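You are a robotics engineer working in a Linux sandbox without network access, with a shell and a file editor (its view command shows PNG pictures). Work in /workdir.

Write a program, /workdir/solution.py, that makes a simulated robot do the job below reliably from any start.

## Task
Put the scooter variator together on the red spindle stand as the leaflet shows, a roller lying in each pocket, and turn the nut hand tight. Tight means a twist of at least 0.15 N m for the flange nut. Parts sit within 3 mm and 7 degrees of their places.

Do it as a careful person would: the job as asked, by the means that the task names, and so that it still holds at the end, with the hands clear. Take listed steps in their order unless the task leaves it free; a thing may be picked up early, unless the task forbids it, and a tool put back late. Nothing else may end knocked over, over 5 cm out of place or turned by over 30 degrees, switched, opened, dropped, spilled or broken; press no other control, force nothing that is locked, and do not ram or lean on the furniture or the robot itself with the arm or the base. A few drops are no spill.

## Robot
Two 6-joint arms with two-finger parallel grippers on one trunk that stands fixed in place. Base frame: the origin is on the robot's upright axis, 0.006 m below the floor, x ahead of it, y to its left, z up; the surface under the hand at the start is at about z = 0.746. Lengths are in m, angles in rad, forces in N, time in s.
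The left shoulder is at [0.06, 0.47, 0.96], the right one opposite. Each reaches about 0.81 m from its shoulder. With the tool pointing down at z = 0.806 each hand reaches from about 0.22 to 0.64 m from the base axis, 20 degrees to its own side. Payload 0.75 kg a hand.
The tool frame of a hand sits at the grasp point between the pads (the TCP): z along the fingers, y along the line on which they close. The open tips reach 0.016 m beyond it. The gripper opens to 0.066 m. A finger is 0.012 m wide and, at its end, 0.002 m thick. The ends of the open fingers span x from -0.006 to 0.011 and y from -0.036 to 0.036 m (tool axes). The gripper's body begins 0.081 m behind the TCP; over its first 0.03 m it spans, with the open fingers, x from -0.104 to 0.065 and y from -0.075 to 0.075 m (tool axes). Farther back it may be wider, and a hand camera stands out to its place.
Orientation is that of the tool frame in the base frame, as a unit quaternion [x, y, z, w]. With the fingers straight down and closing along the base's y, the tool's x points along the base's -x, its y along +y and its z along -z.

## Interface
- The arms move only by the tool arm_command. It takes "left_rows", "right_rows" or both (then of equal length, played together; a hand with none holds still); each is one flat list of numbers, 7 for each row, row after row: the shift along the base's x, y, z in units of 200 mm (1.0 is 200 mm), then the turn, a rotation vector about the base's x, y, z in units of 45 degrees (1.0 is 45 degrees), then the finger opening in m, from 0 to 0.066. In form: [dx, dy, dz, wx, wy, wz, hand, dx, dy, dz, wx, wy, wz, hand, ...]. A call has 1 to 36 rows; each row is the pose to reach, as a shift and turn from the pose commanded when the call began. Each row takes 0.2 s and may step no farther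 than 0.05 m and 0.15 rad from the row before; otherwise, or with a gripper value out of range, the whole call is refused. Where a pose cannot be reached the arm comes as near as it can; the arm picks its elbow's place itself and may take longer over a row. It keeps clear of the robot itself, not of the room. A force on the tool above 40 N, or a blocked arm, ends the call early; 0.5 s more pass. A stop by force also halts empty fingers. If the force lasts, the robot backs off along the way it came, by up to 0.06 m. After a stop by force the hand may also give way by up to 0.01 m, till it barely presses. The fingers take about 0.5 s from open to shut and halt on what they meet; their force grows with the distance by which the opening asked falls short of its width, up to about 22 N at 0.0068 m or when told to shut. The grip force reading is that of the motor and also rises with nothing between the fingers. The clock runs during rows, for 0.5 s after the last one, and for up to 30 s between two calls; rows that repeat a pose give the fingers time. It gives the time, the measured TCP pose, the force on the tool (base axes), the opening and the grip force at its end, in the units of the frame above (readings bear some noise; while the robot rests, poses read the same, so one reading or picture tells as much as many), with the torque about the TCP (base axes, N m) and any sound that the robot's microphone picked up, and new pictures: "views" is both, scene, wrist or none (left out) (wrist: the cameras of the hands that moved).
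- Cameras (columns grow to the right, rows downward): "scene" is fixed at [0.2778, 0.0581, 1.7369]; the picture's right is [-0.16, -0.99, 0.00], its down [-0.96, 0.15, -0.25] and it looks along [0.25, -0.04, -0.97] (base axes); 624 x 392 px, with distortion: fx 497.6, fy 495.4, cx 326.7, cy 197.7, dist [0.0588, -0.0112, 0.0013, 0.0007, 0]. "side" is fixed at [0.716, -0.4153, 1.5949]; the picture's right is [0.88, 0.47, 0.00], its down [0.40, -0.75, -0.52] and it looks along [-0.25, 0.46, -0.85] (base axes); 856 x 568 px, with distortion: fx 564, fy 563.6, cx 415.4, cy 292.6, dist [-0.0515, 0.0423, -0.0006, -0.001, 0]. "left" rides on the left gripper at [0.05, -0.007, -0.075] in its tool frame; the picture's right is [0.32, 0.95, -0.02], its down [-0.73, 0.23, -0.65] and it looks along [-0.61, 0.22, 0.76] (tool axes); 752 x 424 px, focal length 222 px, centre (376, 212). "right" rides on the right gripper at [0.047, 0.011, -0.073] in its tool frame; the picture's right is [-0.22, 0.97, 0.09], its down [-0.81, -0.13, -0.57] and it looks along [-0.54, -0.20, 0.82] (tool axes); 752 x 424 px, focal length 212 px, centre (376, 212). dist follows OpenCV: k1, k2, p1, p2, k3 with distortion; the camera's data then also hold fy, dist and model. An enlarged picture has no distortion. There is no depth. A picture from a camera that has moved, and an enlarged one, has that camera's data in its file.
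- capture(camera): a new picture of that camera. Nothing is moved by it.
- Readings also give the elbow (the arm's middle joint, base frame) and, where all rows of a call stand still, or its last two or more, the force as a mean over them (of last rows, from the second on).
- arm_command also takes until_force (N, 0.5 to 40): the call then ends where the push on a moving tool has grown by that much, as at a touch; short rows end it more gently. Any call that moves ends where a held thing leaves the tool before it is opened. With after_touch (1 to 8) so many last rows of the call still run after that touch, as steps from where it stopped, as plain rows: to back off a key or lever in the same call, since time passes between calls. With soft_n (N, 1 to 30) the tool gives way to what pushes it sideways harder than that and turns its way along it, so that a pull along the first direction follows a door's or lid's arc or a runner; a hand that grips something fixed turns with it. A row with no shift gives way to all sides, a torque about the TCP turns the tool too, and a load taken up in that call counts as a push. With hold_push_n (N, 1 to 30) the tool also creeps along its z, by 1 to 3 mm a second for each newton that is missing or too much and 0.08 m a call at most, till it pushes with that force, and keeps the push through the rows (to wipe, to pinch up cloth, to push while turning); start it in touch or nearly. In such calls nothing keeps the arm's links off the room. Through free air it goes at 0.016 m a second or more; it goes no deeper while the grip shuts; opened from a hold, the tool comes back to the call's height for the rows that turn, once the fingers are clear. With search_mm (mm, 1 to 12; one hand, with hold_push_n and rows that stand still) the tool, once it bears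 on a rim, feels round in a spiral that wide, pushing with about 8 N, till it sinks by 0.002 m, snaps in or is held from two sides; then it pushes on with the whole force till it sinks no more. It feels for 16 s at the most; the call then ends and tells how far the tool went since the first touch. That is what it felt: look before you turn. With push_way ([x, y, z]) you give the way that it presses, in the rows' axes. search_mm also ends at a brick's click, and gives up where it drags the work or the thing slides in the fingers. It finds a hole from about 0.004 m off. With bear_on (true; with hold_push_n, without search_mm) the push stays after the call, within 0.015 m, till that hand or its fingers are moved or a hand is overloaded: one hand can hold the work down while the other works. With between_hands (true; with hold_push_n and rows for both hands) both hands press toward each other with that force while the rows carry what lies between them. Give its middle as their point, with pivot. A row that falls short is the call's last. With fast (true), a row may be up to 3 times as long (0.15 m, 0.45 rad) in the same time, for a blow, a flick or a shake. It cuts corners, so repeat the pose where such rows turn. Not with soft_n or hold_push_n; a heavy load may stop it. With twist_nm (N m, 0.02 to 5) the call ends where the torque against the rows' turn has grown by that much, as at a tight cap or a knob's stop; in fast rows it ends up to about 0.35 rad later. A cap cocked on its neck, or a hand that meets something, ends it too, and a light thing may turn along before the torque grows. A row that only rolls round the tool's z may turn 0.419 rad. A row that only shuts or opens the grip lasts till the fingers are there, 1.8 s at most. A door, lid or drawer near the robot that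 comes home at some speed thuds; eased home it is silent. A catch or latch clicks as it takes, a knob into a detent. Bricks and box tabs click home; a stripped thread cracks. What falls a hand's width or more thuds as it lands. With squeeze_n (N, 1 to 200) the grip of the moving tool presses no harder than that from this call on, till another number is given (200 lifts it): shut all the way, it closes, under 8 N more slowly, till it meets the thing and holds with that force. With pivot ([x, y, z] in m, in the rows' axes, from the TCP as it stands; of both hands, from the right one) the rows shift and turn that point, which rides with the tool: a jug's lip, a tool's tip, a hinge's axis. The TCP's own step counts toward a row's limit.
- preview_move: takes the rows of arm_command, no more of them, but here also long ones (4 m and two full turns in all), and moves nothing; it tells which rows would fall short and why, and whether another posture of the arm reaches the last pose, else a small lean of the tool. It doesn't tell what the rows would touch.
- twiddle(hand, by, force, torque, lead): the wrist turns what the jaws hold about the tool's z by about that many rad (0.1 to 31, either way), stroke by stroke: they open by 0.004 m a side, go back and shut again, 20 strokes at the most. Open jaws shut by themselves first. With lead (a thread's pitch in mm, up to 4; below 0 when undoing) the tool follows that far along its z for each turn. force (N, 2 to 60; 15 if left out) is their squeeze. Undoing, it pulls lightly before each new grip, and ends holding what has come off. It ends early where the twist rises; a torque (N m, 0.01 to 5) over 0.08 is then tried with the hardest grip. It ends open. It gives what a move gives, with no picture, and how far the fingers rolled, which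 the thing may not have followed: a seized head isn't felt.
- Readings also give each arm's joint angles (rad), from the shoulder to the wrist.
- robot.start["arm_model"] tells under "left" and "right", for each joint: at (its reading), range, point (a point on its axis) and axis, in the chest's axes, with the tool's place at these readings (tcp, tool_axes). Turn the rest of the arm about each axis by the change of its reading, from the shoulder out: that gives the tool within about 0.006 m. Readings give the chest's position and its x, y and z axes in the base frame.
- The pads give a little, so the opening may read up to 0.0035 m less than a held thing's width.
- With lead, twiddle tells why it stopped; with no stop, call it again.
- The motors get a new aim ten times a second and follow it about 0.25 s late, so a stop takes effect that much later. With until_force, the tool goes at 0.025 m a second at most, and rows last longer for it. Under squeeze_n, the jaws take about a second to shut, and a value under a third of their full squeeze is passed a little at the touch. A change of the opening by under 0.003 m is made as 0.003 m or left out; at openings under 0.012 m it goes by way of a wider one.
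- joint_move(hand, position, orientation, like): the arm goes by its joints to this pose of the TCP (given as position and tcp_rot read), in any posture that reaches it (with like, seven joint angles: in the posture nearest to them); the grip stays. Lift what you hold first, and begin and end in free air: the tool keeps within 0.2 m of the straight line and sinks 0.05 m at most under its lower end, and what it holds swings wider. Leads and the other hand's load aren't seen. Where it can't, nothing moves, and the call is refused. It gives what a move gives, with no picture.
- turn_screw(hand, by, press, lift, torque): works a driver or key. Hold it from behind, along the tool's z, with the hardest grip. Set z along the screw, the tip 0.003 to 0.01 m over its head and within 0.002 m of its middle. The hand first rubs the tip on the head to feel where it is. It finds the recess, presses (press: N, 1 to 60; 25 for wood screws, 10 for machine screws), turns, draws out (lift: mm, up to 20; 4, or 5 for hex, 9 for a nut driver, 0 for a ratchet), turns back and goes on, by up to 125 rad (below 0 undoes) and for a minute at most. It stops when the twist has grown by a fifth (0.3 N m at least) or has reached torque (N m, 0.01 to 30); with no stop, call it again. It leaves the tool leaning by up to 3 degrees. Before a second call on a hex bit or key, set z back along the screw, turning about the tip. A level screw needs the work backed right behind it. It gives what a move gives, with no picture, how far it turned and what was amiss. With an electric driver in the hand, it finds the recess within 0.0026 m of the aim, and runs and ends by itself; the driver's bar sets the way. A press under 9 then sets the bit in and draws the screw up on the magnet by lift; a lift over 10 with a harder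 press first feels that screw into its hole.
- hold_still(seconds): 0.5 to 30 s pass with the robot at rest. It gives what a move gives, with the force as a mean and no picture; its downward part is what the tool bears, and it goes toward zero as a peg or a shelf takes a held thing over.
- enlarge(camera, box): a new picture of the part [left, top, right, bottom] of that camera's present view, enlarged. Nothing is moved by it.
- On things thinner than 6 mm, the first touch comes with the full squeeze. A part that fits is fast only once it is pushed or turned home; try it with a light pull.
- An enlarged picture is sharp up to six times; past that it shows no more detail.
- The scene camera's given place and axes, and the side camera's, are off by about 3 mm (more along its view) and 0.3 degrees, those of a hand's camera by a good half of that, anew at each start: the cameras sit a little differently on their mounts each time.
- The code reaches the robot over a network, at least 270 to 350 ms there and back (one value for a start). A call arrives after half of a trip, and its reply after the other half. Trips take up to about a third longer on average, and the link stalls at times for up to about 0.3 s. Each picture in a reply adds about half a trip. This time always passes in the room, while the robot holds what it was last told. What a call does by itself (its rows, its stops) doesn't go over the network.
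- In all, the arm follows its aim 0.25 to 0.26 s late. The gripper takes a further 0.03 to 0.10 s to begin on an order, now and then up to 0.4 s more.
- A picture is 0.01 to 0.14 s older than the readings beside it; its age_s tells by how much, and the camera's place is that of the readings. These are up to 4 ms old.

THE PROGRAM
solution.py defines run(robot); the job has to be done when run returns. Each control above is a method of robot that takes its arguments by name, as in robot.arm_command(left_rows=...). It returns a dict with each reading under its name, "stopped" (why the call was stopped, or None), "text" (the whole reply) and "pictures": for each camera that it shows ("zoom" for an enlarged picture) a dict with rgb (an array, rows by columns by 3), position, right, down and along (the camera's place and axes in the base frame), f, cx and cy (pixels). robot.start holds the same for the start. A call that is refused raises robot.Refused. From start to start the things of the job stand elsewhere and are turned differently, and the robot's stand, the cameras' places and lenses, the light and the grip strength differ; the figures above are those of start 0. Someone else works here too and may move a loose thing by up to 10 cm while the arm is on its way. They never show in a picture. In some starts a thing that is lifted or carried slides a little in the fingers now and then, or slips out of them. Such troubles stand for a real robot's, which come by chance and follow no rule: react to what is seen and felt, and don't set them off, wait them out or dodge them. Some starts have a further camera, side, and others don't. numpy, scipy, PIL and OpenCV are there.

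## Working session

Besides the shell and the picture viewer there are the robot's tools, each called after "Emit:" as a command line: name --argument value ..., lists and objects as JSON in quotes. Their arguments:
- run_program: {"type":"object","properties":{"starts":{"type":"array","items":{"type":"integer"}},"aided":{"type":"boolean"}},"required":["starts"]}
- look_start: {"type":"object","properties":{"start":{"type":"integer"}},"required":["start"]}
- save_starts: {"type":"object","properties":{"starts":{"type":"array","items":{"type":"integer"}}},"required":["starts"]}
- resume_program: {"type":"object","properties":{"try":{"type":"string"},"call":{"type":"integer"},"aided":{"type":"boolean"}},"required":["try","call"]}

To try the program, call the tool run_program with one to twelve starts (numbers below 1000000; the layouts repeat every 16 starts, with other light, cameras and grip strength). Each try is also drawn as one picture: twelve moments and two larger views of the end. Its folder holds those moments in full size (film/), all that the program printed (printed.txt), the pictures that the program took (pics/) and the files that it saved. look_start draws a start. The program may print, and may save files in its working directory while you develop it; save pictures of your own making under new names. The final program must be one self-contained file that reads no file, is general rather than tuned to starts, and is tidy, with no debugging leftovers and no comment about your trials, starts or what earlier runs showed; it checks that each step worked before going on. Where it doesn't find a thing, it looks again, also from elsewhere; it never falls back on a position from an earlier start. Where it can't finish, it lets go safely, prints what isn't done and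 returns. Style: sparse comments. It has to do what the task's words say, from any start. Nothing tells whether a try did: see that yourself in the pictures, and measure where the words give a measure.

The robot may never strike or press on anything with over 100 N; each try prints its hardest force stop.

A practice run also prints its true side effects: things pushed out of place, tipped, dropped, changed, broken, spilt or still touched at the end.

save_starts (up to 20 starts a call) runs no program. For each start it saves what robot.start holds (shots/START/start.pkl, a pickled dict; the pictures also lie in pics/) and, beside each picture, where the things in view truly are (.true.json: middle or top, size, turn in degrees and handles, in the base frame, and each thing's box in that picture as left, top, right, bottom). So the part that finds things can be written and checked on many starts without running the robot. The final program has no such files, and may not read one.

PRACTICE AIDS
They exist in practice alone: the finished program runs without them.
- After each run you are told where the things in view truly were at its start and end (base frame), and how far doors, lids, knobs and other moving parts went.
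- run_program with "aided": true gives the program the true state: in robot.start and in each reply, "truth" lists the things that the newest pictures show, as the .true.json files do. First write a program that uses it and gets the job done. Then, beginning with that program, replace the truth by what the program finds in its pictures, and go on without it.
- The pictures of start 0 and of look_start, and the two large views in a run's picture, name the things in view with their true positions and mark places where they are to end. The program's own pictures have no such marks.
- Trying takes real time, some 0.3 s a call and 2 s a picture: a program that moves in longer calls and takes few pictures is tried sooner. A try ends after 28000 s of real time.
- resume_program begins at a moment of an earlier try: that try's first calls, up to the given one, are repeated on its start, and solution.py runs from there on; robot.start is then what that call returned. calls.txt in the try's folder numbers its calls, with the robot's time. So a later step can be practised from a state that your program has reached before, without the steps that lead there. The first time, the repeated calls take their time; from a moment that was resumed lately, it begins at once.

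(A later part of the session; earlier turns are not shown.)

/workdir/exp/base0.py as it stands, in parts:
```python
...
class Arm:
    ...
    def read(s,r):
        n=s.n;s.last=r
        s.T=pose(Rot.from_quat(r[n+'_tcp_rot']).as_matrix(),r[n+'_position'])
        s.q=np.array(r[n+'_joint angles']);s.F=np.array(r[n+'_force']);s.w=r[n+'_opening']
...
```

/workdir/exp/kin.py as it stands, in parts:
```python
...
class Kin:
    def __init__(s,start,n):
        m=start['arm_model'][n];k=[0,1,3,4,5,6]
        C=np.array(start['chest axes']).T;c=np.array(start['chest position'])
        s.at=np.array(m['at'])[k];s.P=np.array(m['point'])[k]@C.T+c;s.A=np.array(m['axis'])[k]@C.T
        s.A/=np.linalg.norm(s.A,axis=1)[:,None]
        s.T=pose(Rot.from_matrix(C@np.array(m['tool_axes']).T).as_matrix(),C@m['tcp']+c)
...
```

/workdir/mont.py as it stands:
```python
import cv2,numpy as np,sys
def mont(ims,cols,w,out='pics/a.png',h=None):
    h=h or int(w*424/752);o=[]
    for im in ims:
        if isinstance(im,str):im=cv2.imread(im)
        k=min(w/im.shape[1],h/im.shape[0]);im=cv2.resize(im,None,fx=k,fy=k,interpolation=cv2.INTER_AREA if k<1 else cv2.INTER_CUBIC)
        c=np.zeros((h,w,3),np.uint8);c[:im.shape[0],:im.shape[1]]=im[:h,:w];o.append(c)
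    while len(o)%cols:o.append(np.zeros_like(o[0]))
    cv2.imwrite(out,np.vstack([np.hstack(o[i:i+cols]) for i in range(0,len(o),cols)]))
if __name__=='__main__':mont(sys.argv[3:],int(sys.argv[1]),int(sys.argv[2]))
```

View /workdir/pics/a.png

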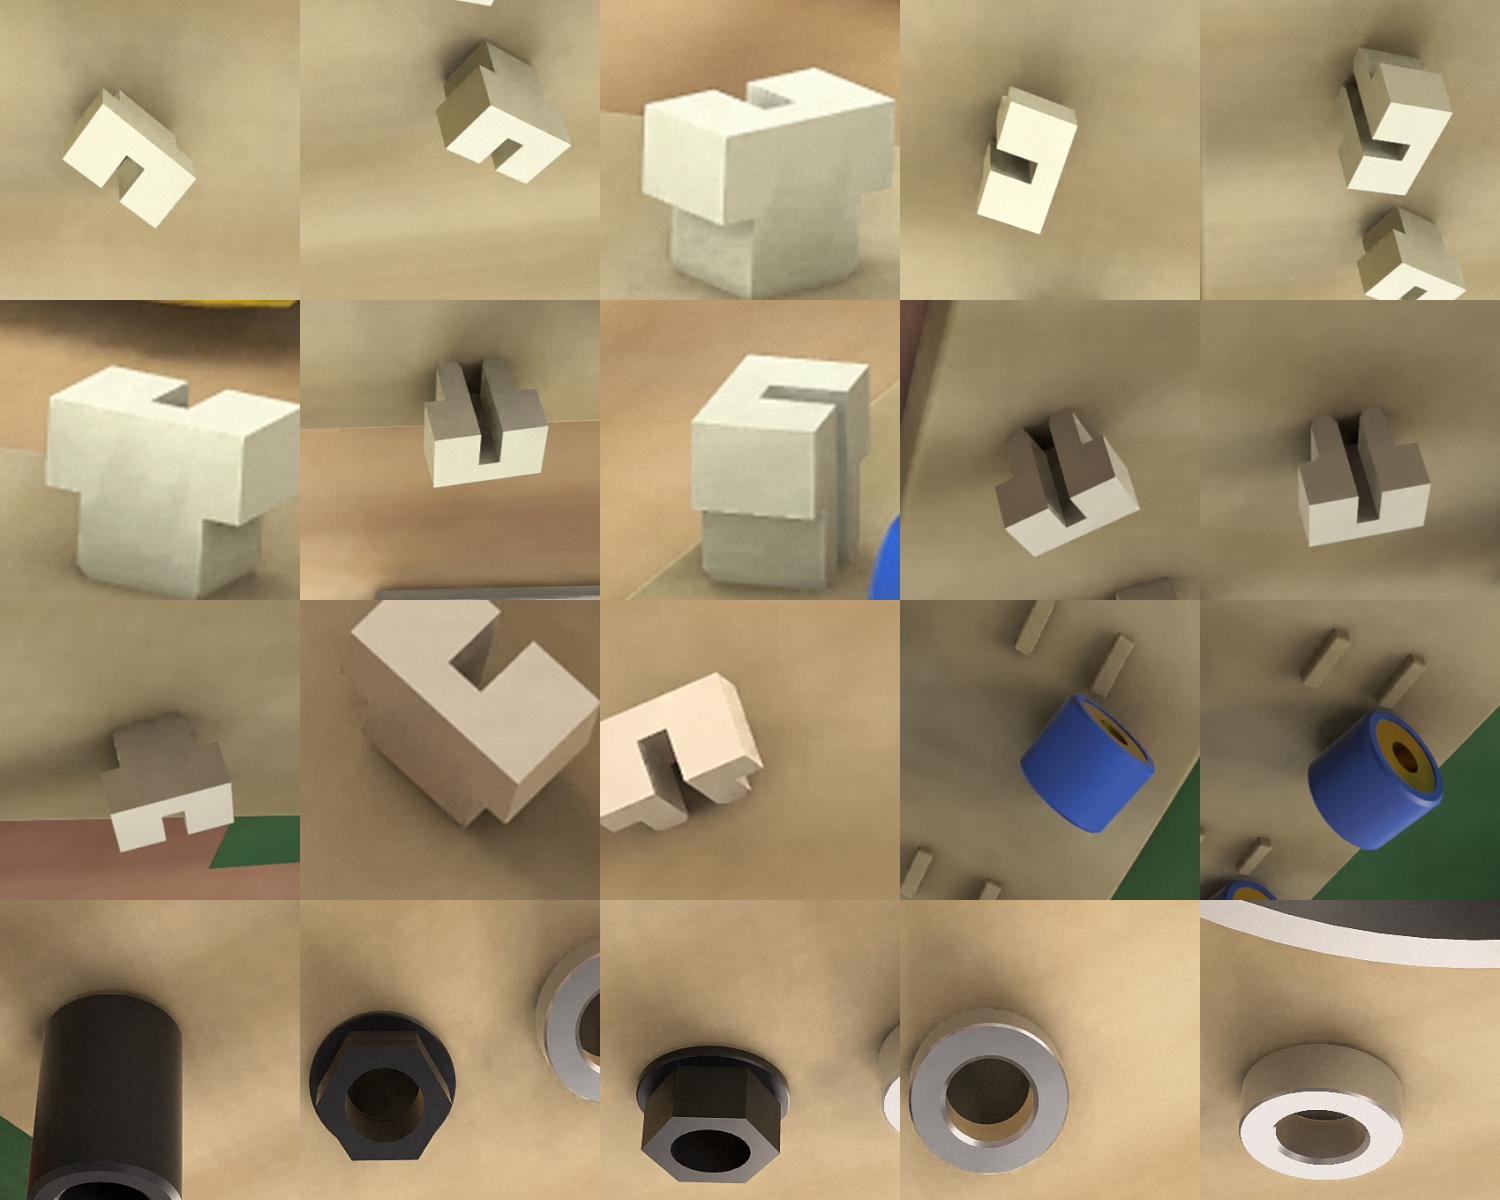

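```bash
cd /workdir; cat > src/a_geom.py <<'E'
"""Builds the scooter variator on its stand, guided by edge models fitted to the cameras' pictures."""
import cv2
import numpy as np
from scipy.spatial import ConvexHull
from scipy.spatial.transform import Rotation

MM = 1e-3
DEG = np.pi / 180
EX, EY, EZ = np.eye(3)


# ---------------------------------------------------------------- geometry

def unit(v):
    return v / np.maximum(np.linalg.norm(v, axis=-1, keepdims=True), 1e-12)


def norm(v):
    return float(np.linalg.norm(v))


def rot(v):
    return cv2.Rodrigues(np.array(v, float))[0]


def rotvec(R):
    return Rotation.from_matrix(R).as_rotvec()


def pose(R=None, p=(0, 0, 0)):
    T = np.eye(4)
    if R is not None:
        T[:3, :3] = R
    T[:3, 3] = p
    return T


def inv(T):
    return pose(T[:3, :3].T, -T[:3, :3].T @ T[:3, 3])


def apply(T, X):
    return np.asarray(X) @ T[:3, :3].T + T[:3, 3]


def shifted(T, d):
    return pose(T[:3, :3], T[:3, 3] + d)


def moved(T, step):
    return pose(rot(step[3:6]) @ T[:3, :3], T[:3, 3] + step[:3])


def gap(A, B):
    """The step (shift, turn) that takes pose A to pose B."""
    return np.r_[B[:3, 3] - A[:3, 3], rotvec(B[:3, :3] @ A[:3, :3].T)]


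def spun(angle, z=0.0):
    return pose(rot(EZ * angle), EZ * z)


def angle_between(a, b):
    return float(np.arctan2(norm(np.cross(a, b)), np.dot(a, b)))


def turn_onto(a, b):
    return rot(unit(np.cross(a, b)) * angle_between(a, b))


def heading(v):
    return float(np.arctan2(v[1], v[0]))


def toward(angle):
    return np.array([np.cos(angle), np.sin(angle), 0.0])


def wrap(a, period=2 * np.pi):
    return (a + period / 2) % period - period / 2
E
cat > src/b_shape.py <<'E'


# ---------------------------------------------------------------- edge models

class Shape:
    """A rigid thing as sampled edges and as bodies that hide edges. Built in mm, kept in m."""

    def __init__(self, scale, spacing):
        self.k, self.spacing = scale * MM, spacing
        self.points, self.tangents = np.zeros((0, 3)), np.zeros((0, 3))
        self.lathes, self.limbs, self.hulls = [], [], []

    def add(self, points, tangents):
        self.points = np.vstack([self.points, points * self.k])
        self.tangents = np.vstack([self.tangents, tangents])
        self.centre = (self.points.min(0) + self.points.max(0)) / 2
        self.radius = float(np.linalg.norm(self.points - self.centre, axis=1).max())

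    def line(self, corners, R=np.eye(3)):
        corners = np.array(corners, float) @ R.T
        for a, b in zip(corners, corners[1:]):
            n = max(1, round(norm(b - a) / self.spacing))
            self.add(a + np.outer((np.arange(n) + 0.5) / n, b - a), np.tile(unit(b - a), (n, 1)))

    def circle(self, r, z, keep=None):
        a = np.linspace(0, 2 * np.pi, max(36, round(2 * np.pi * r / self.spacing)), endpoint=False)
        points = np.c_[r * np.cos(a), r * np.sin(a), np.full(len(a), z)]
        kept = keep(points) if keep else slice(None)
        self.add(points[kept], np.c_[-np.sin(a), np.cos(a), 0 * a][kept])

    def lathe(self, profile, smooth=(), keep=None):
        """A body turned from a counter-clockwise (r, z) outline; corners listed in smooth show no edge."""
        p = np.array(profile, float)
        side = unit(np.roll(p, -1, 0) - p)
        inward = np.c_[-side[:, 1], side[:, 0]]
        core = p + 0.1 * unit(inward + np.roll(inward, 1, 0))
        self.lathes.append((np.c_[core, np.roll(core, -1, 0)], keep))
        for i, ((r, z), (r1, z1)) in enumerate(zip(p, np.roll(p, -1, 0))):
            if r > 0 and i not in smooth:
                self.circle(r, z, keep)
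            if r == r1 and z1 - z > 4:
                n = max(3, round((z1 - z) / min(self.spacing, 2)))
                self.limbs += [(r * self.k, (z + (z1 - z) * (j + 0.5) / n) * self.k) for j in range(n)]

    def solid(self, corners, R=np.eye(3), grow=-0.1):
        planes = np.unique(ConvexHull(np.array(corners, float) @ R.T).equations.round(7), axis=0)
        self.hulls.append(planes - [0, 0, 0, grow])

    def box(self, xs, ys, zs, R=np.eye(3), grow=-0.1):
        self.solid([(x, y, z) for x in xs for y in ys for z in zs], R, grow)

    def hides(self, X, eye):
        """Which of the points X this shape hides from the eye (both in its own frame)."""
        X, D = X / self.k, (eye - X) / self.k
        hidden = np.zeros(len(X), bool)
        with np.errstate(all='ignore'):
            for planes in self.hulls:
                height, rate = X @ planes[:, :3].T + planes[:, 3], D @ planes[:, :3].T
                t = -height / rate
                first = np.where(rate < 0, t, 0).max(1)
                hidden |= np.maximum(first, 0) < np.minimum(np.where(rate >= 0, t, 1).min(1), 1)
            xx, xd, dd = [(a[:, :2] * b[:, :2]).sum(1)[:, None] for a, b in ((X, X), (X, D), (D, D))]
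            for cones, keep in self.lathes:
                r0, z0, r1, z1 = cones.T
                dz = np.where(np.abs(z1 - z0) < 0.01, 0.01, z1 - z0)
                u0, u1 = (X[:, 2:] - z0) / dz, D[:, 2:] / dz
                m0, m1 = r0 + (r1 - r0) * u0, (r1 - r0) * u1
                a, b, c = dd - m1 * m1, xd - m0 * m1, xx - m0 * m0
                root = np.sqrt(b * b - a * c)
                for t in ((-b - root) / a, (-b + root) / a):
                    u = u0 + u1 * t
                    i, j = np.nonzero((t > 0) & (t < 1) & (u >= 0) & (u <= 1))
                    hidden[i[keep(X[i] + D[i] * t[i, j, None])] if keep else i] = True
        return hidden

    def edges(self, eye):
        """Points and tangents of the edges and outlines that show from the eye (own frame)."""
        X, D = self.points, self.tangents
        away = np.hypot(eye[0], eye[1])
        limbs = np.array([limb for limb in self.limbs if 1.1 * limb[0] < away])
        if len(limbs):
            r, z = limbs.T
            for sign in (-1, 1):
                a = heading(eye) + sign * np.arccos(r / away)
                X = np.vstack([X, np.c_[r * np.cos(a), r * np.sin(a), z]])
                D = np.vstack([D, np.tile(EZ, (len(r), 1))])
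        shown = ~self.hides(X, eye) & (np.abs((unit(eye - X) * D).sum(1)) < 0.97)
        return X[shown], D[shown]
E
cat > src/d_vision.py <<'E'


# ---------------------------------------------------------------- pictures

class View:
    """A pinhole picture; its camera pose T may be given in any frame."""

    BINS = 12

    def __init__(self, picture, T=None):
        self.rgb = np.ascontiguousarray(picture['rgb'])
        self.h, self.w = self.rgb.shape[:2]
        self.f, self.c = picture['f'], np.array([picture['cx'], picture['cy']]) - 0.5
        self.T = camera_pose(picture) if T is None else T
        self.blockers = []
        self._tensor, self._maps = None, {}

    @property
    def eye(self):
        return self.T[:3, 3]

    def project(self, X):
        Y = (np.asarray(X) - self.eye) @ self.T[:3, :3]
        return self.f * Y[..., :2] / np.maximum(Y[..., 2:], 1e-4) + self.c

    def depth(self, X):
        return (np.asarray(X) - self.eye) @ self.T[:3, 2]

    def ray(self, uv):
        return self.T[:3, :3] @ np.r_[(np.asarray(uv) - self.c) / self.f, 1]

    def on_level(self, uv, z):
        ray = self.ray(uv)
        return self.eye + ray * (z - self.eye[2]) / ray[2]

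    def inside(self, uv, margin=3):
        return (uv.min(-1) > margin) & (uv[..., 0] < self.w - 1 - margin) & (uv[..., 1] < self.h - 1 - margin)

    def clear(self, X):
        free = self.depth(X) > 0.01
        for shape, T in self.blockers:
            free[free] = ~shape.hides(apply(inv(T), X[free]), apply(inv(T), self.eye))
        return free

    def shown(self, shape, T, margin=3):
        X, D = shape.edges(apply(inv(T), self.eye))
        W = apply(T, X)
        ok = self.inside(self.project(W), margin)
        ok[ok] = self.clear(W[ok])
        return X[ok], D[ok]

    def outline(self, X, D, T):
        W = apply(T, X)
        uv = self.project(W)
        t = unit(self.project(W + 1e-5 * D @ T[:3, :3].T) - uv)
        return W, uv, np.c_[-t[:, 1], t[:, 0]]

    @property
    def tensor(self):
        """Colour structure tensor, in units of the faintest edge that stands out of the grain."""
        if self._tensor is None:
            img = cv2.GaussianBlur(np.sqrt(self.rgb.astype(np.float32) + 8), (0, 0), 1.0)
            gx, gy = cv2.Scharr(img, -1, 1, 0, scale=1 / 32), cv2.Scharr(img, -1, 0, 1, scale=1 / 32)
            total = np.ones((1, 3), np.float32)
            J = cv2.merge([cv2.transform(a * b, total) for a, b in ((gx, gx), (gx, gy), (gy, gy))])
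            grain = np.sqrt(np.median(J[::4, ::4, 0] + J[::4, ::4, 2]))
            self._tensor = J / np.float32(np.hypot(2.2 * grain, 0.07) ** 2)
        return self._tensor

    def nearest_edges(self, uv, normal, spread):
        """For each point, the offset along its normal to the likeliest edge, and how clear that edge is."""
        reach = int(2.5 * spread) + 2
        steps = np.arange(-reach, reach + 1, dtype=np.float32)
        n = normal.astype(np.float32)
        nx, ny = n[:, :1], n[:, 1:]
        at = uv.astype(np.float32)
        J = cv2.remap(self.tensor, at[:, :1] + nx * steps, at[:, 1:] + ny * steps, cv2.INTER_LINEAR)
        across = J[..., 0] * nx * nx + 2 * J[..., 1] * nx * ny + J[..., 2] * ny * ny
        along = J[..., 0] + J[..., 2] - across
        r = np.sqrt(np.maximum(across, 0))
        before, mid, after = r[:, :-2], r[:, 1:-1], r[:, 2:]
        peak = (mid > before) & (mid >= after) & (mid > 0.7) & (across > 4 * along)[:, 1:-1]
        offset = steps[1:-1] + peak * (after - before) / np.maximum(2 * (2 * mid - before - after), 1e-6)
        clarity = peak * mid * mid / (mid * mid + 1)
        best = np.argmax(clarity * mid ** 0.2 * np.exp(-0.5 * (offset / spread) ** 2), axis=1)
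        rows = np.arange(len(uv))
        return offset[rows, best], clarity[rows, best]

    def edge_maps(self, cell):
        """Per edge direction, a map (one value for each cell of pixels) of nearness to such an edge."""
        if cell not in self._maps:
            a, b, c = cv2.split(self.tensor)
            size = np.sqrt(cv2.magnitude(a - c, 2 * b))
            y, x = np.nonzero(size[1:-1, 1:-1] > 0.9)
            y, x = y + 1, x + 1
            angle, s = 0.5 * np.arctan2(2 * b[y, x], a[y, x] - c[y, x]), size[y, x]
            dx, dy = np.rint(np.cos(angle)).astype(int), np.rint(np.sin(angle)).astype(int)
            ridge = (s >= size[y + dy, x + dx]) & (s >= size[y - dy, x - dx])
            y, x, angle, s = y[ridge], x[ridge], angle[ridge], s[ridge]
            maps = np.zeros((self.BINS, self.h // cell + 1, self.w // cell + 1), np.float32)
            where = angle / np.pi * self.BINS
            for step in (-1, 0, 1):
                k = np.rint(where).astype(int) + step
                value = s * s / (s * s + 2) * np.clip(1.75 - 1.25 * np.abs(k - where), 0, 1)
                np.maximum.at(maps, (k % self.BINS, y // cell, x // cell), value)
            for m in maps:
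                near = cv2.dilate(m, np.ones((3, 3), np.uint8))
                m[:] = np.maximum(m, np.maximum(0.75 * near, 0.3 * cv2.dilate(near, np.ones((3, 3), np.uint8))))
            self._maps[cell] = maps - 0.5 * maps.mean(0)
        return self._maps[cell]

    def slide(self, uv, normal, reach, cell):
        """How well an outline matches at each shift of up to reach cells."""
        maps = self.edge_maps(cell)
        bins = np.rint(np.arctan2(normal[:, 1], normal[:, 0]) / np.pi * self.BINS).astype(int) % self.BINS
        size = 2 * reach + 1
        total = np.zeros((size, size), np.float32)
        H, W = maps.shape[1:]
        for k, (x, y) in zip(bins.tolist(), (np.floor((uv + 0.5) / cell).astype(int) - reach).tolist()):
            x0, y0, x1, y1 = max(x, 0), max(y, 0), min(x + size, W), min(y + size, H)
            if x0 < x1 and y0 < y1:
                total[y0 - y:y1 - y, x0 - x:x1 - x] += maps[k, y0:y1, x0:x1]
        return total / max(len(uv), 1)

    def colours(self, X):
        uv = self.project(X)
        ok = self.inside(uv)
        ok[ok] = self.clear(X[ok])
        x, y = np.rint(uv[ok]).astype(int).T
        return self.rgb[y, x].astype(float)


def camera_pose(picture):
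    axes = np.array([picture['right'], picture['down'], picture['along']], float).T
    return pose(Rotation.from_matrix(axes).as_matrix(), picture['position'])


def search(view, shape, guesses, reach, count=3):
    """The best matches as (score, pose) when each guessed pose is slid across the picture by up to reach."""
    found = []
    for T in guesses:
        centre = apply(T, shape.centre)
        depth = view.depth(centre)
        if depth < 0.02:
            continue
        px = view.f / depth
        cell = int(np.clip(round(shape.radius * px / 28), 2, 5))
        X, D = view.shown(shape, T, -reach * px)
        if len(X) < 12:
            continue
        pick = np.linspace(0, len(X) - 1, min(len(X), 160)).astype(int)
        _, uv, normal = view.outline(X[pick], D[pick], T)
        cells = int(min(reach * px, view.w) / cell) + 1
        score = view.slide(uv, normal, cells, cell)
        for _ in range(count):
            y, x = np.unravel_index(np.argmax(score), score.shape)
            ray = view.ray(view.project(centre) + (np.array([x, y]) - cells) * cell)
            found.append((float(score[y, x]), shifted(T, view.eye + ray * depth - centre)))
            score[max(y - 2, 0):y + 3, max(x - 2, 0):x + 3] = -1
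    return sorted(found, key=lambda item: -item[0])


class Fit:
    def __init__(self, T, score=0.0, count=0, info=None):
        self.T, self.score, self.count, self.info = T, score, count, info


def stiffness(shift, turn, R=np.eye(3)):
    """Information matrix of a pose known to these spreads along and about the axes R."""
    B = np.kron(np.eye(2), R)
    return B @ np.diag(1 / np.r_[np.broadcast_to(shift, 3), np.broadcast_to(turn, 3)] ** 2) @ B.T


def edge_terms(view, X, D, T, spread):
    """Rows (Jacobian, offset, weight, agreement) that pull the model's edges onto the picture's."""
    W, uv, normal = view.outline(X, D, T)
    offset, clarity = view.nearest_edges(uv, normal, spread)
    slope = np.c_[normal * view.f, -((uv - view.c) * normal).sum(1)] / view.depth(W)[:, None]
    slope = slope @ view.T[:3, :3].T
    weight = clarity / (1 + (offset / (0.6 * spread)) ** 2) ** 2
    return np.c_[slope, np.cross(W - T[:3, 3], slope)], offset, weight, clarity * np.exp(-0.5 * (offset / 1.2) ** 2)


def refine(views, shape, T, prior, about=None, spreads=(5, 4, 3, 3, 2, 2, 1.5, 1.5, 1.5)):
    """Fits the pose to the edges in the views, tied to the pose about by the information matrix prior."""
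    about = T if about is None else about
    for i, spread in enumerate(spreads):
        if i in (0, 4):
            seen = [(view, *view.shown(shape, T)) for view in views]
            seen = [item for item in seen if len(item[1]) >= 8]
            if not seen:
                return Fit(T)
        J, offset, weight, agree = map(np.concatenate, zip(*(edge_terms(*item, T, spread) for item in seen)))
        weight = weight / (0.8 * spread) ** 2
        info = J.T @ (J * weight[:, None])
        T = moved(T, np.linalg.solve(info + prior, J.T @ (weight * offset) + prior @ gap(T, about)))
    return Fit(T, float(agree.mean()), len(agree), info)
E
cat > exp/dims.py <<'E'
# parametric shapes, for measuring only
PAR={
'stand':dict(half=60,top=14,bev=1.0,foot=2.5,rc=18,zc=21,rs=7,zs=76,rt=5.9,H=92,ct=1.0),
'boss':dict(R=11.5,r=7.3,H=33.5,co=0.8,ci=0.8),
'spacer':dict(R=12.5,r=6.4,H=8.7,co=0.4,ci=0.8),
'roller':dict(R=8.5,H=6.5,c=0.7,rb=6.2,r=2.4),
'nut':dict(R=12,t=1.5,af=8.5,H=11,r=5.6),
'plate':dict(R=42.5,t=3,Rh=12,H=15,r=6.4,nw=6.8,nr=30.5,c=0.4),
'piece':dict(x0=-4.7,x1=4.7,xs=-1.2,w=9,wb=6,ws=1.7,H=15,zh=7.5,c=1.0),
'sheave':dict(Rf=51.5,zf0=4,zf=7,Ro=49,Ri=46,zr=28,Rh=15.5,rh=11.9,zh=28,wi=7.2,wo=9.2,zw=22,xe=43.5,r0=34.5,r1=43,rt=1.1,zt=45,zt0=42.5),
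}
def make(n,p,s=1.0):
    g=type('P',(),p)
    if n=='stand':
        S=Shape(s,3)
        S.lathe([(0,g.top),(g.rc,g.top),(g.rc,g.zc),(g.rs,g.zc),(g.rs,g.zs),(g.rt,g.zs),(g.rt,g.H-g.ct),(g.rt-g.ct,g.H),(0,g.H)],smooth=(5,))
        S.box((-g.half,g.half),(-g.half,g.half),(g.foot,g.top-g.bev))
        for k in range(4):
            R=rot(EZ*k*np.pi/2)
            S.line([(g.half,-56,g.top-g.bev),(g.half,56,g.top-g.bev)],R)
            S.line([(g.half,-56,g.foot),(g.half,56,g.foot)],R)
    if n in('boss','spacer'):
        S=Shape(s,1.2)
        S.lathe([(g.r+g.ci,0),(g.R-g.co,0),(g.R,g.co),(g.R,g.H-g.co),(g.R-g.co,g.H),(g.r+g.ci,g.H),(g.r,g.H-g.ci),(g.r,g.ci)])
    if n=='roller':
        S=Shape(s,1.0)
        S.lathe([(g.r,-g.H),(g.rb,-g.H),(g.R-g.c,-g.H),(g.R,g.c-g.H),(g.R,g.H-g.c),(g.R-g.c,g.H),(g.rb,g.H),(g.r,g.H)])
    if n=='nut':
        S=Shape(s,1.0)
        S.lathe([(g.r,0),(g.R,0),(g.R,g.t),(g.af-.3,g.t),(g.af-.4,g.H),(g.r,g.H)],smooth=(3,4))
        e=g.af*np.tan(np.pi/6)
        for k in range(6):
            R=rot(EZ*k*np.pi/3)
            S.line([(g.af,-e,g.H),(g.af,e,g.H),(g.af,e,g.t),(g.af,-e,g.t)],R)
            S.box((g.r+.3,g.af),(-e,e),(0,g.H),R)
    if n=='plate':
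        S=Shape(s,1.8)
        def keep(P):
            a=wrap(np.arctan2(P[:,1],P[:,0]),2*np.pi/3);r=np.hypot(P[:,0],P[:,1])
            return (np.abs(r*np.sin(a))>7.2)|(r*np.cos(a)<29.5)
        S.lathe([(g.r,0),(g.R,0),(g.R,g.t),(g.Rh,g.t),(g.Rh,g.H-g.c),(g.Rh-g.c,g.H),(g.r,g.H)],keep=keep)
        for k in range(3):
            R=rot(EZ*k*2*np.pi/3)
            for z in (0,g.t):S.line([(41.5,-g.nw,z),(g.nr,-g.nw,z),(g.nr,g.nw,z),(41.5,g.nw,z)],R)
    if n=='piece':
        S=Shape(s,0.8)
        for m in (1,-1):
            R=np.diag([1.,m,1])
            S.line([(g.x0,0,g.H),(g.x0,g.w,g.H),(g.x1,g.w,g.H),(g.x1,g.ws,g.H),(g.xs,g.ws,g.H),(g.xs,0,g.H)],R)
            for x in (g.x0,g.x1):S.line([(x,g.w,g.H),(x,g.w,g.zh),(x,g.wb,g.zh),(x,g.wb,g.c)],R)
            S.line([(g.x0,g.w,g.zh),(g.x1,g.w,g.zh)],R)
            S.line([(g.x1,g.ws,g.H),(g.x1,g.ws,g.c)],R)
            S.line([(g.x0,g.wb,g.c),(g.x1,g.wb,g.c)],R)
            S.line([(g.x0,0,0),(g.x0,g.wb-1,0)],R)
            S.box((g.x0,g.x1),(g.ws,g.w),(g.zh,g.H),R);S.box((g.x0,g.x1),(g.ws,g.wb),(0,g.H),R)
        S.box((g.x0,g.xs),(-g.wb,g.wb),(0,g.H))
    if n=='sheave':
        S=Shape(s,2.5)
        S.lathe([(g.rh,0),(g.Rh,0),(g.Rf,g.zf0),(g.Rf,g.zf),(g.Ro,g.zf),(g.Ro,g.zr),(g.Ri,g.zr),(g.Ri,10),(g.Rh,10),(g.Rh,g.zh),(g.rh,g.zh)],smooth=(7,8))
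        S.limbs=[l for l in S.limbs if l[0]>0.03]
        for k in range(6):
            for m in (1,-1):
                R=rot(EZ*(k+.5)*np.pi/3)@np.diag([1.,m,1])
                S.line([(16,g.wi,g.zw),(g.xe,g.wi,g.zw),(g.xe,g.wo,g.zw),(17,g.wo,g.zw)],R)
                S.box((13,g.xe),(g.wi,g.wo),(8,g.zw),R)
        for k in range(3):
            R=rot(EZ*k*2*np.pi/3)
            for m in (1,-1):S.line([(g.r0,m*g.rt,20),(g.r0,m*g.rt,g.zt0),(g.r1,m*g.rt,g.zt0),(g.r1,m*g.rt,20)],R)
            S.line([(g.r0,0,g.zt),(g.r1,0,g.zt)],R)
            S.box((g.r0,g.r1),(-g.rt,g.rt),(8,g.zt0),R)
    return S
E
cat > exp/viz.py <<'E'
import sys,pickle,json,glob,time;sys.path.insert(0,'/workdir')
from mont import mont
np.set_printoptions(precision=3,suppress=True,linewidth=200)
def draw(view,items,crop=True,k=2,pad=1.25):
    im=cv2.resize(view.rgb[...,::-1],None,fx=k,fy=k,interpolation=cv2.INTER_CUBIC);U=[]
    for i,(S,T) in enumerate(items):
        X,D=view.shown(S,T)
        if not len(X):continue
        _,uv,n=view.outline(X,D,T);U.append(uv)
        off,cl=view.nearest_edges(uv,n,1.5)
        for u,o,c in zip(uv,off,cl):
            cv2.circle(im,tuple(np.rint(((u+.5)*k-.5)*16).astype(int)),20,(0,255,0) if c>.3 and abs(o)<1.5 else (0,0,255),-1,cv2.LINE_AA,4)
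    if crop and U:
        U=np.vstack(U)*k;c=(U.min(0)+U.max(0))/2;r=(U.max(0)-U.min(0)).max()/2*pad
        im=im[int(max(0,c[1]-r)):int(c[1]+r),int(max(0,c[0]-r)):int(c[0]+r)]
    return im
def label(im,t,size=300):
    im=cv2.resize(im,None,fx=size/max(im.shape[:2]),fy=size/max(im.shape[:2]),interpolation=cv2.INTER_AREA)
    cv2.putText(im,t,(3,14),0,.45,(0,0,0),3);cv2.putText(im,t,(3,14),0,.45,(0,255,255),1);return im
E
cat > exp/d1.py <<'E'
for f in ('src/a_geom.py','src/b_shape.py','src/d_vision.py','exp/dims.py','exp/viz.py'):exec(open(f).read())
import os
if os.path.exists('exp/par.json'):
    for k,v in json.load(open('exp/par.json')).items():PAR[k].update({a:b for a,b in v.items() if a in PAR[k]})
names=sys.argv[1:]
ims=[];OBS={}
for run,s in (('005_start12',1.003),('005_start8',1.033)):
    L=pickle.load(open(f'runs/{run}/log.pkl','rb'))
    tr=[t for t in L[2][4]['truth']]
    tr=json.load(open(f'shots/{run.split("start")[1]}/pics/000_scene.true.json'))['things']
    for t in json.load(open(f'shots/{run.split("start")[1]}/pics/000_side.true.json'))['things']:
        if t['centre'] not in [u['centre'] for u in tr]:tr.append(t)
    for e in L:
        if e[0]!='pic' or '_f' in e[1]:continue
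        n=e[1].split('_')[0];k=int(n[-1])-1;n=n[:-1]
        if n not in names:continue
        t=[t for t in tr if t['name'].endswith(n)][k]
        S=make(n,PAR[n],s);v=View(e[3]);wrist='_w' in e[1]
        G=[]
        for dy in {'sheave':range(0,120,30),'plate':range(0,120,30),'nut':(0,30),'piece':(0,180)}.get(n,(0,)):
          for dz in ((-.008,0,.008) if wrist else (0,)):
           for d2 in ((-4,0,4) if wrist and n in('sheave','plate','stand') else (0,)):
            R=rot(EZ*(t['yaw']+dy+d2)*DEG)
            if n=='roller':R=R@rot(EX*np.pi/2)
            G.append(pose(R,np.array(t['centre'])-R[:,2]*S.centre[2]+EZ*dz))
        t0=time.time()
        c=search(v,S,G,0.03)
        pr=stiffness(0.02,5*DEG) if wrist else stiffness(0.008,np.array([.5,.5,3])*DEG*(5 if n=='plate' else 1))
        F=max((refine([v],S,refine([v],S,T,pr,spreads=(10,8,8,6,6)if S.radius>.03 else (5,)).T,pr,T) for _,T in c[:8]),key=lambda f:f.score)
        print(run,e[1],'%.2f %.2f'%(c[0][0],F.score),F.count,(apply(F.T,S.centre*EZ)-t['centre'])*1e3,F.T[:3,2]/DEG,'yaw %.1f'%(wrap(heading(F.T[:3,0])-t['yaw']*DEG)/DEG),'%.2fs'%(time.time()-t0))
        ims.append(label(draw(v,[(S,F.T)]),e[1],375));v._tensor=None;v._maps={}
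        OBS.setdefault(n,[]).append((e[3],F.T,s,wrist,F.score))
for n in OBS:pickle.dump(OBS[n],open(f'exp/obs_{n}.pkl','wb'))
mont(ims,4,375,h=375)
E
python3 exp/d1.py stand sheave plate
```

```text
005_start12 stand1_scene 0.73 0.75 359 [-1.253  2.685 -2.047] [ 0.23  -0.075 57.295] yaw -0.2 0.09s
005_start12 stand1_side 0.62 0.56 455 [-1.45   2.282  2.672] [ 0.176  0.542 57.293] yaw -0.2 0.11s
005_start12 sheave1_scene 0.65 0.57 930 [-0.486  3.929 -3.542] [-0.513  0.094 57.293] yaw 29.6 0.35s
005_start12 sheave1_side 0.56 0.39 839 [-1.071  1.07   2.738] [ 0.139 -0.36  57.294] yaw 89.0 0.36s
005_start12 plate1_scene 0.61 0.55 453 [ 0.349  1.916 -0.725] [ 2.867  0.026 57.224] yaw 28.7 0.15s
005_start12 plate1_side 0.62 0.53 401 [-2.478  5.545  0.768] [ 3.322 -0.184 57.199] yaw 29.8 0.17s
005_start12 stand1_w0 0.65 0.70 367 [-0.272 -5.894  3.201] [-0.948  1.965 57.254] yaw 1.3 0.15s
005_start12 stand1_w1 0.61 0.65 401 [ 1.866 -6.38   3.785] [-0.924  2.256 57.244] yaw 0.5 0.16s
005_start12 sheave1_w0 0.64 0.46 780 [ 0.765 -3.564  3.858] [ 0.271 -0.005 57.295] yaw 31.3 0.50s
005_start12 sheave1_w1 0.63 0.38 830 [ 1.939 -2.076  4.99 ] [ 0.327 -0.195 57.295] yaw 32.4 0.50s
005_start12 plate1_w0 0.64 0.60 414 [ 0.704 -2.065  1.793] [ 2.717  1.27  57.217] yaw 32.3 0.20s
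005_start12 plate1_w1 0.63 0.52 405 [ 0.235 -0.508  3.468] [ 2.94   1.361 57.204] yaw 31.4 0.21s
005_start8 stand1_scene 0.71 0.69 400 [-3.901 -6.218 -1.753] [ 0.252  0.544 57.293] yaw -0.4 0.07s
005_start8 stand1_side 0.64 0.58 462 [3.564 3.024 0.07 ] [-0.386 -0.611 57.291] yaw -0.5 0.10s
005_start8 sheave1_scene 0.67 0.53 920 [-4.418 -5.672 -5.175] [-0.263  0.342 57.294] yaw 29.9 0.35s
005_start8 sheave1_side 0.65 0.40 876 [3.683 3.626 0.164] [-0.139  0.446 57.294] yaw 89.4 0.35s
005_start8 plate1_scene 0.68 0.58 459 [-3.681 -7.377 -3.029] [ 0.849  1.54  57.269] yaw 28.9 0.15s
005_start8 plate1_side 0.68 0.54 423 [ 1.164 -1.914  2.01 ] [ 0.91   1.725 57.263] yaw 30.1 0.15s
005_start8 stand1_w0 0.61 0.65 385 [ -0.11  -19.776   6.696] [-2.101  3.937 57.122] yaw -0.5 0.15s
005_start8 stand1_w1 0.60 0.58 419 [  0.594 -13.624  14.766] [-1.629  3.233 57.181] yaw 0.5 0.16s
005_start8 sheave1_w0 0.64 0.50 756 [  4.059 -12.374   2.086] [-1.831  2.528 57.211] yaw 31.1 0.48s
005_start8 sheave1_w1 0.61 0.43 823 [ 5.947 -5.889 10.252] [-2.092  1.104 57.247] yaw 32.9 0.50s
005_start8 plate1_w0 0.62 0.59 417 [ 5.523 -8.254 -0.864] [-2.173  3.385 57.154] yaw 31.2 0.19s
005_start8 plate1_w1 0.63 0.55 408 [ 3.555 -3.113  8.81 ] [-1.776  3.046 57.187] yaw 31.6 0.19s
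```

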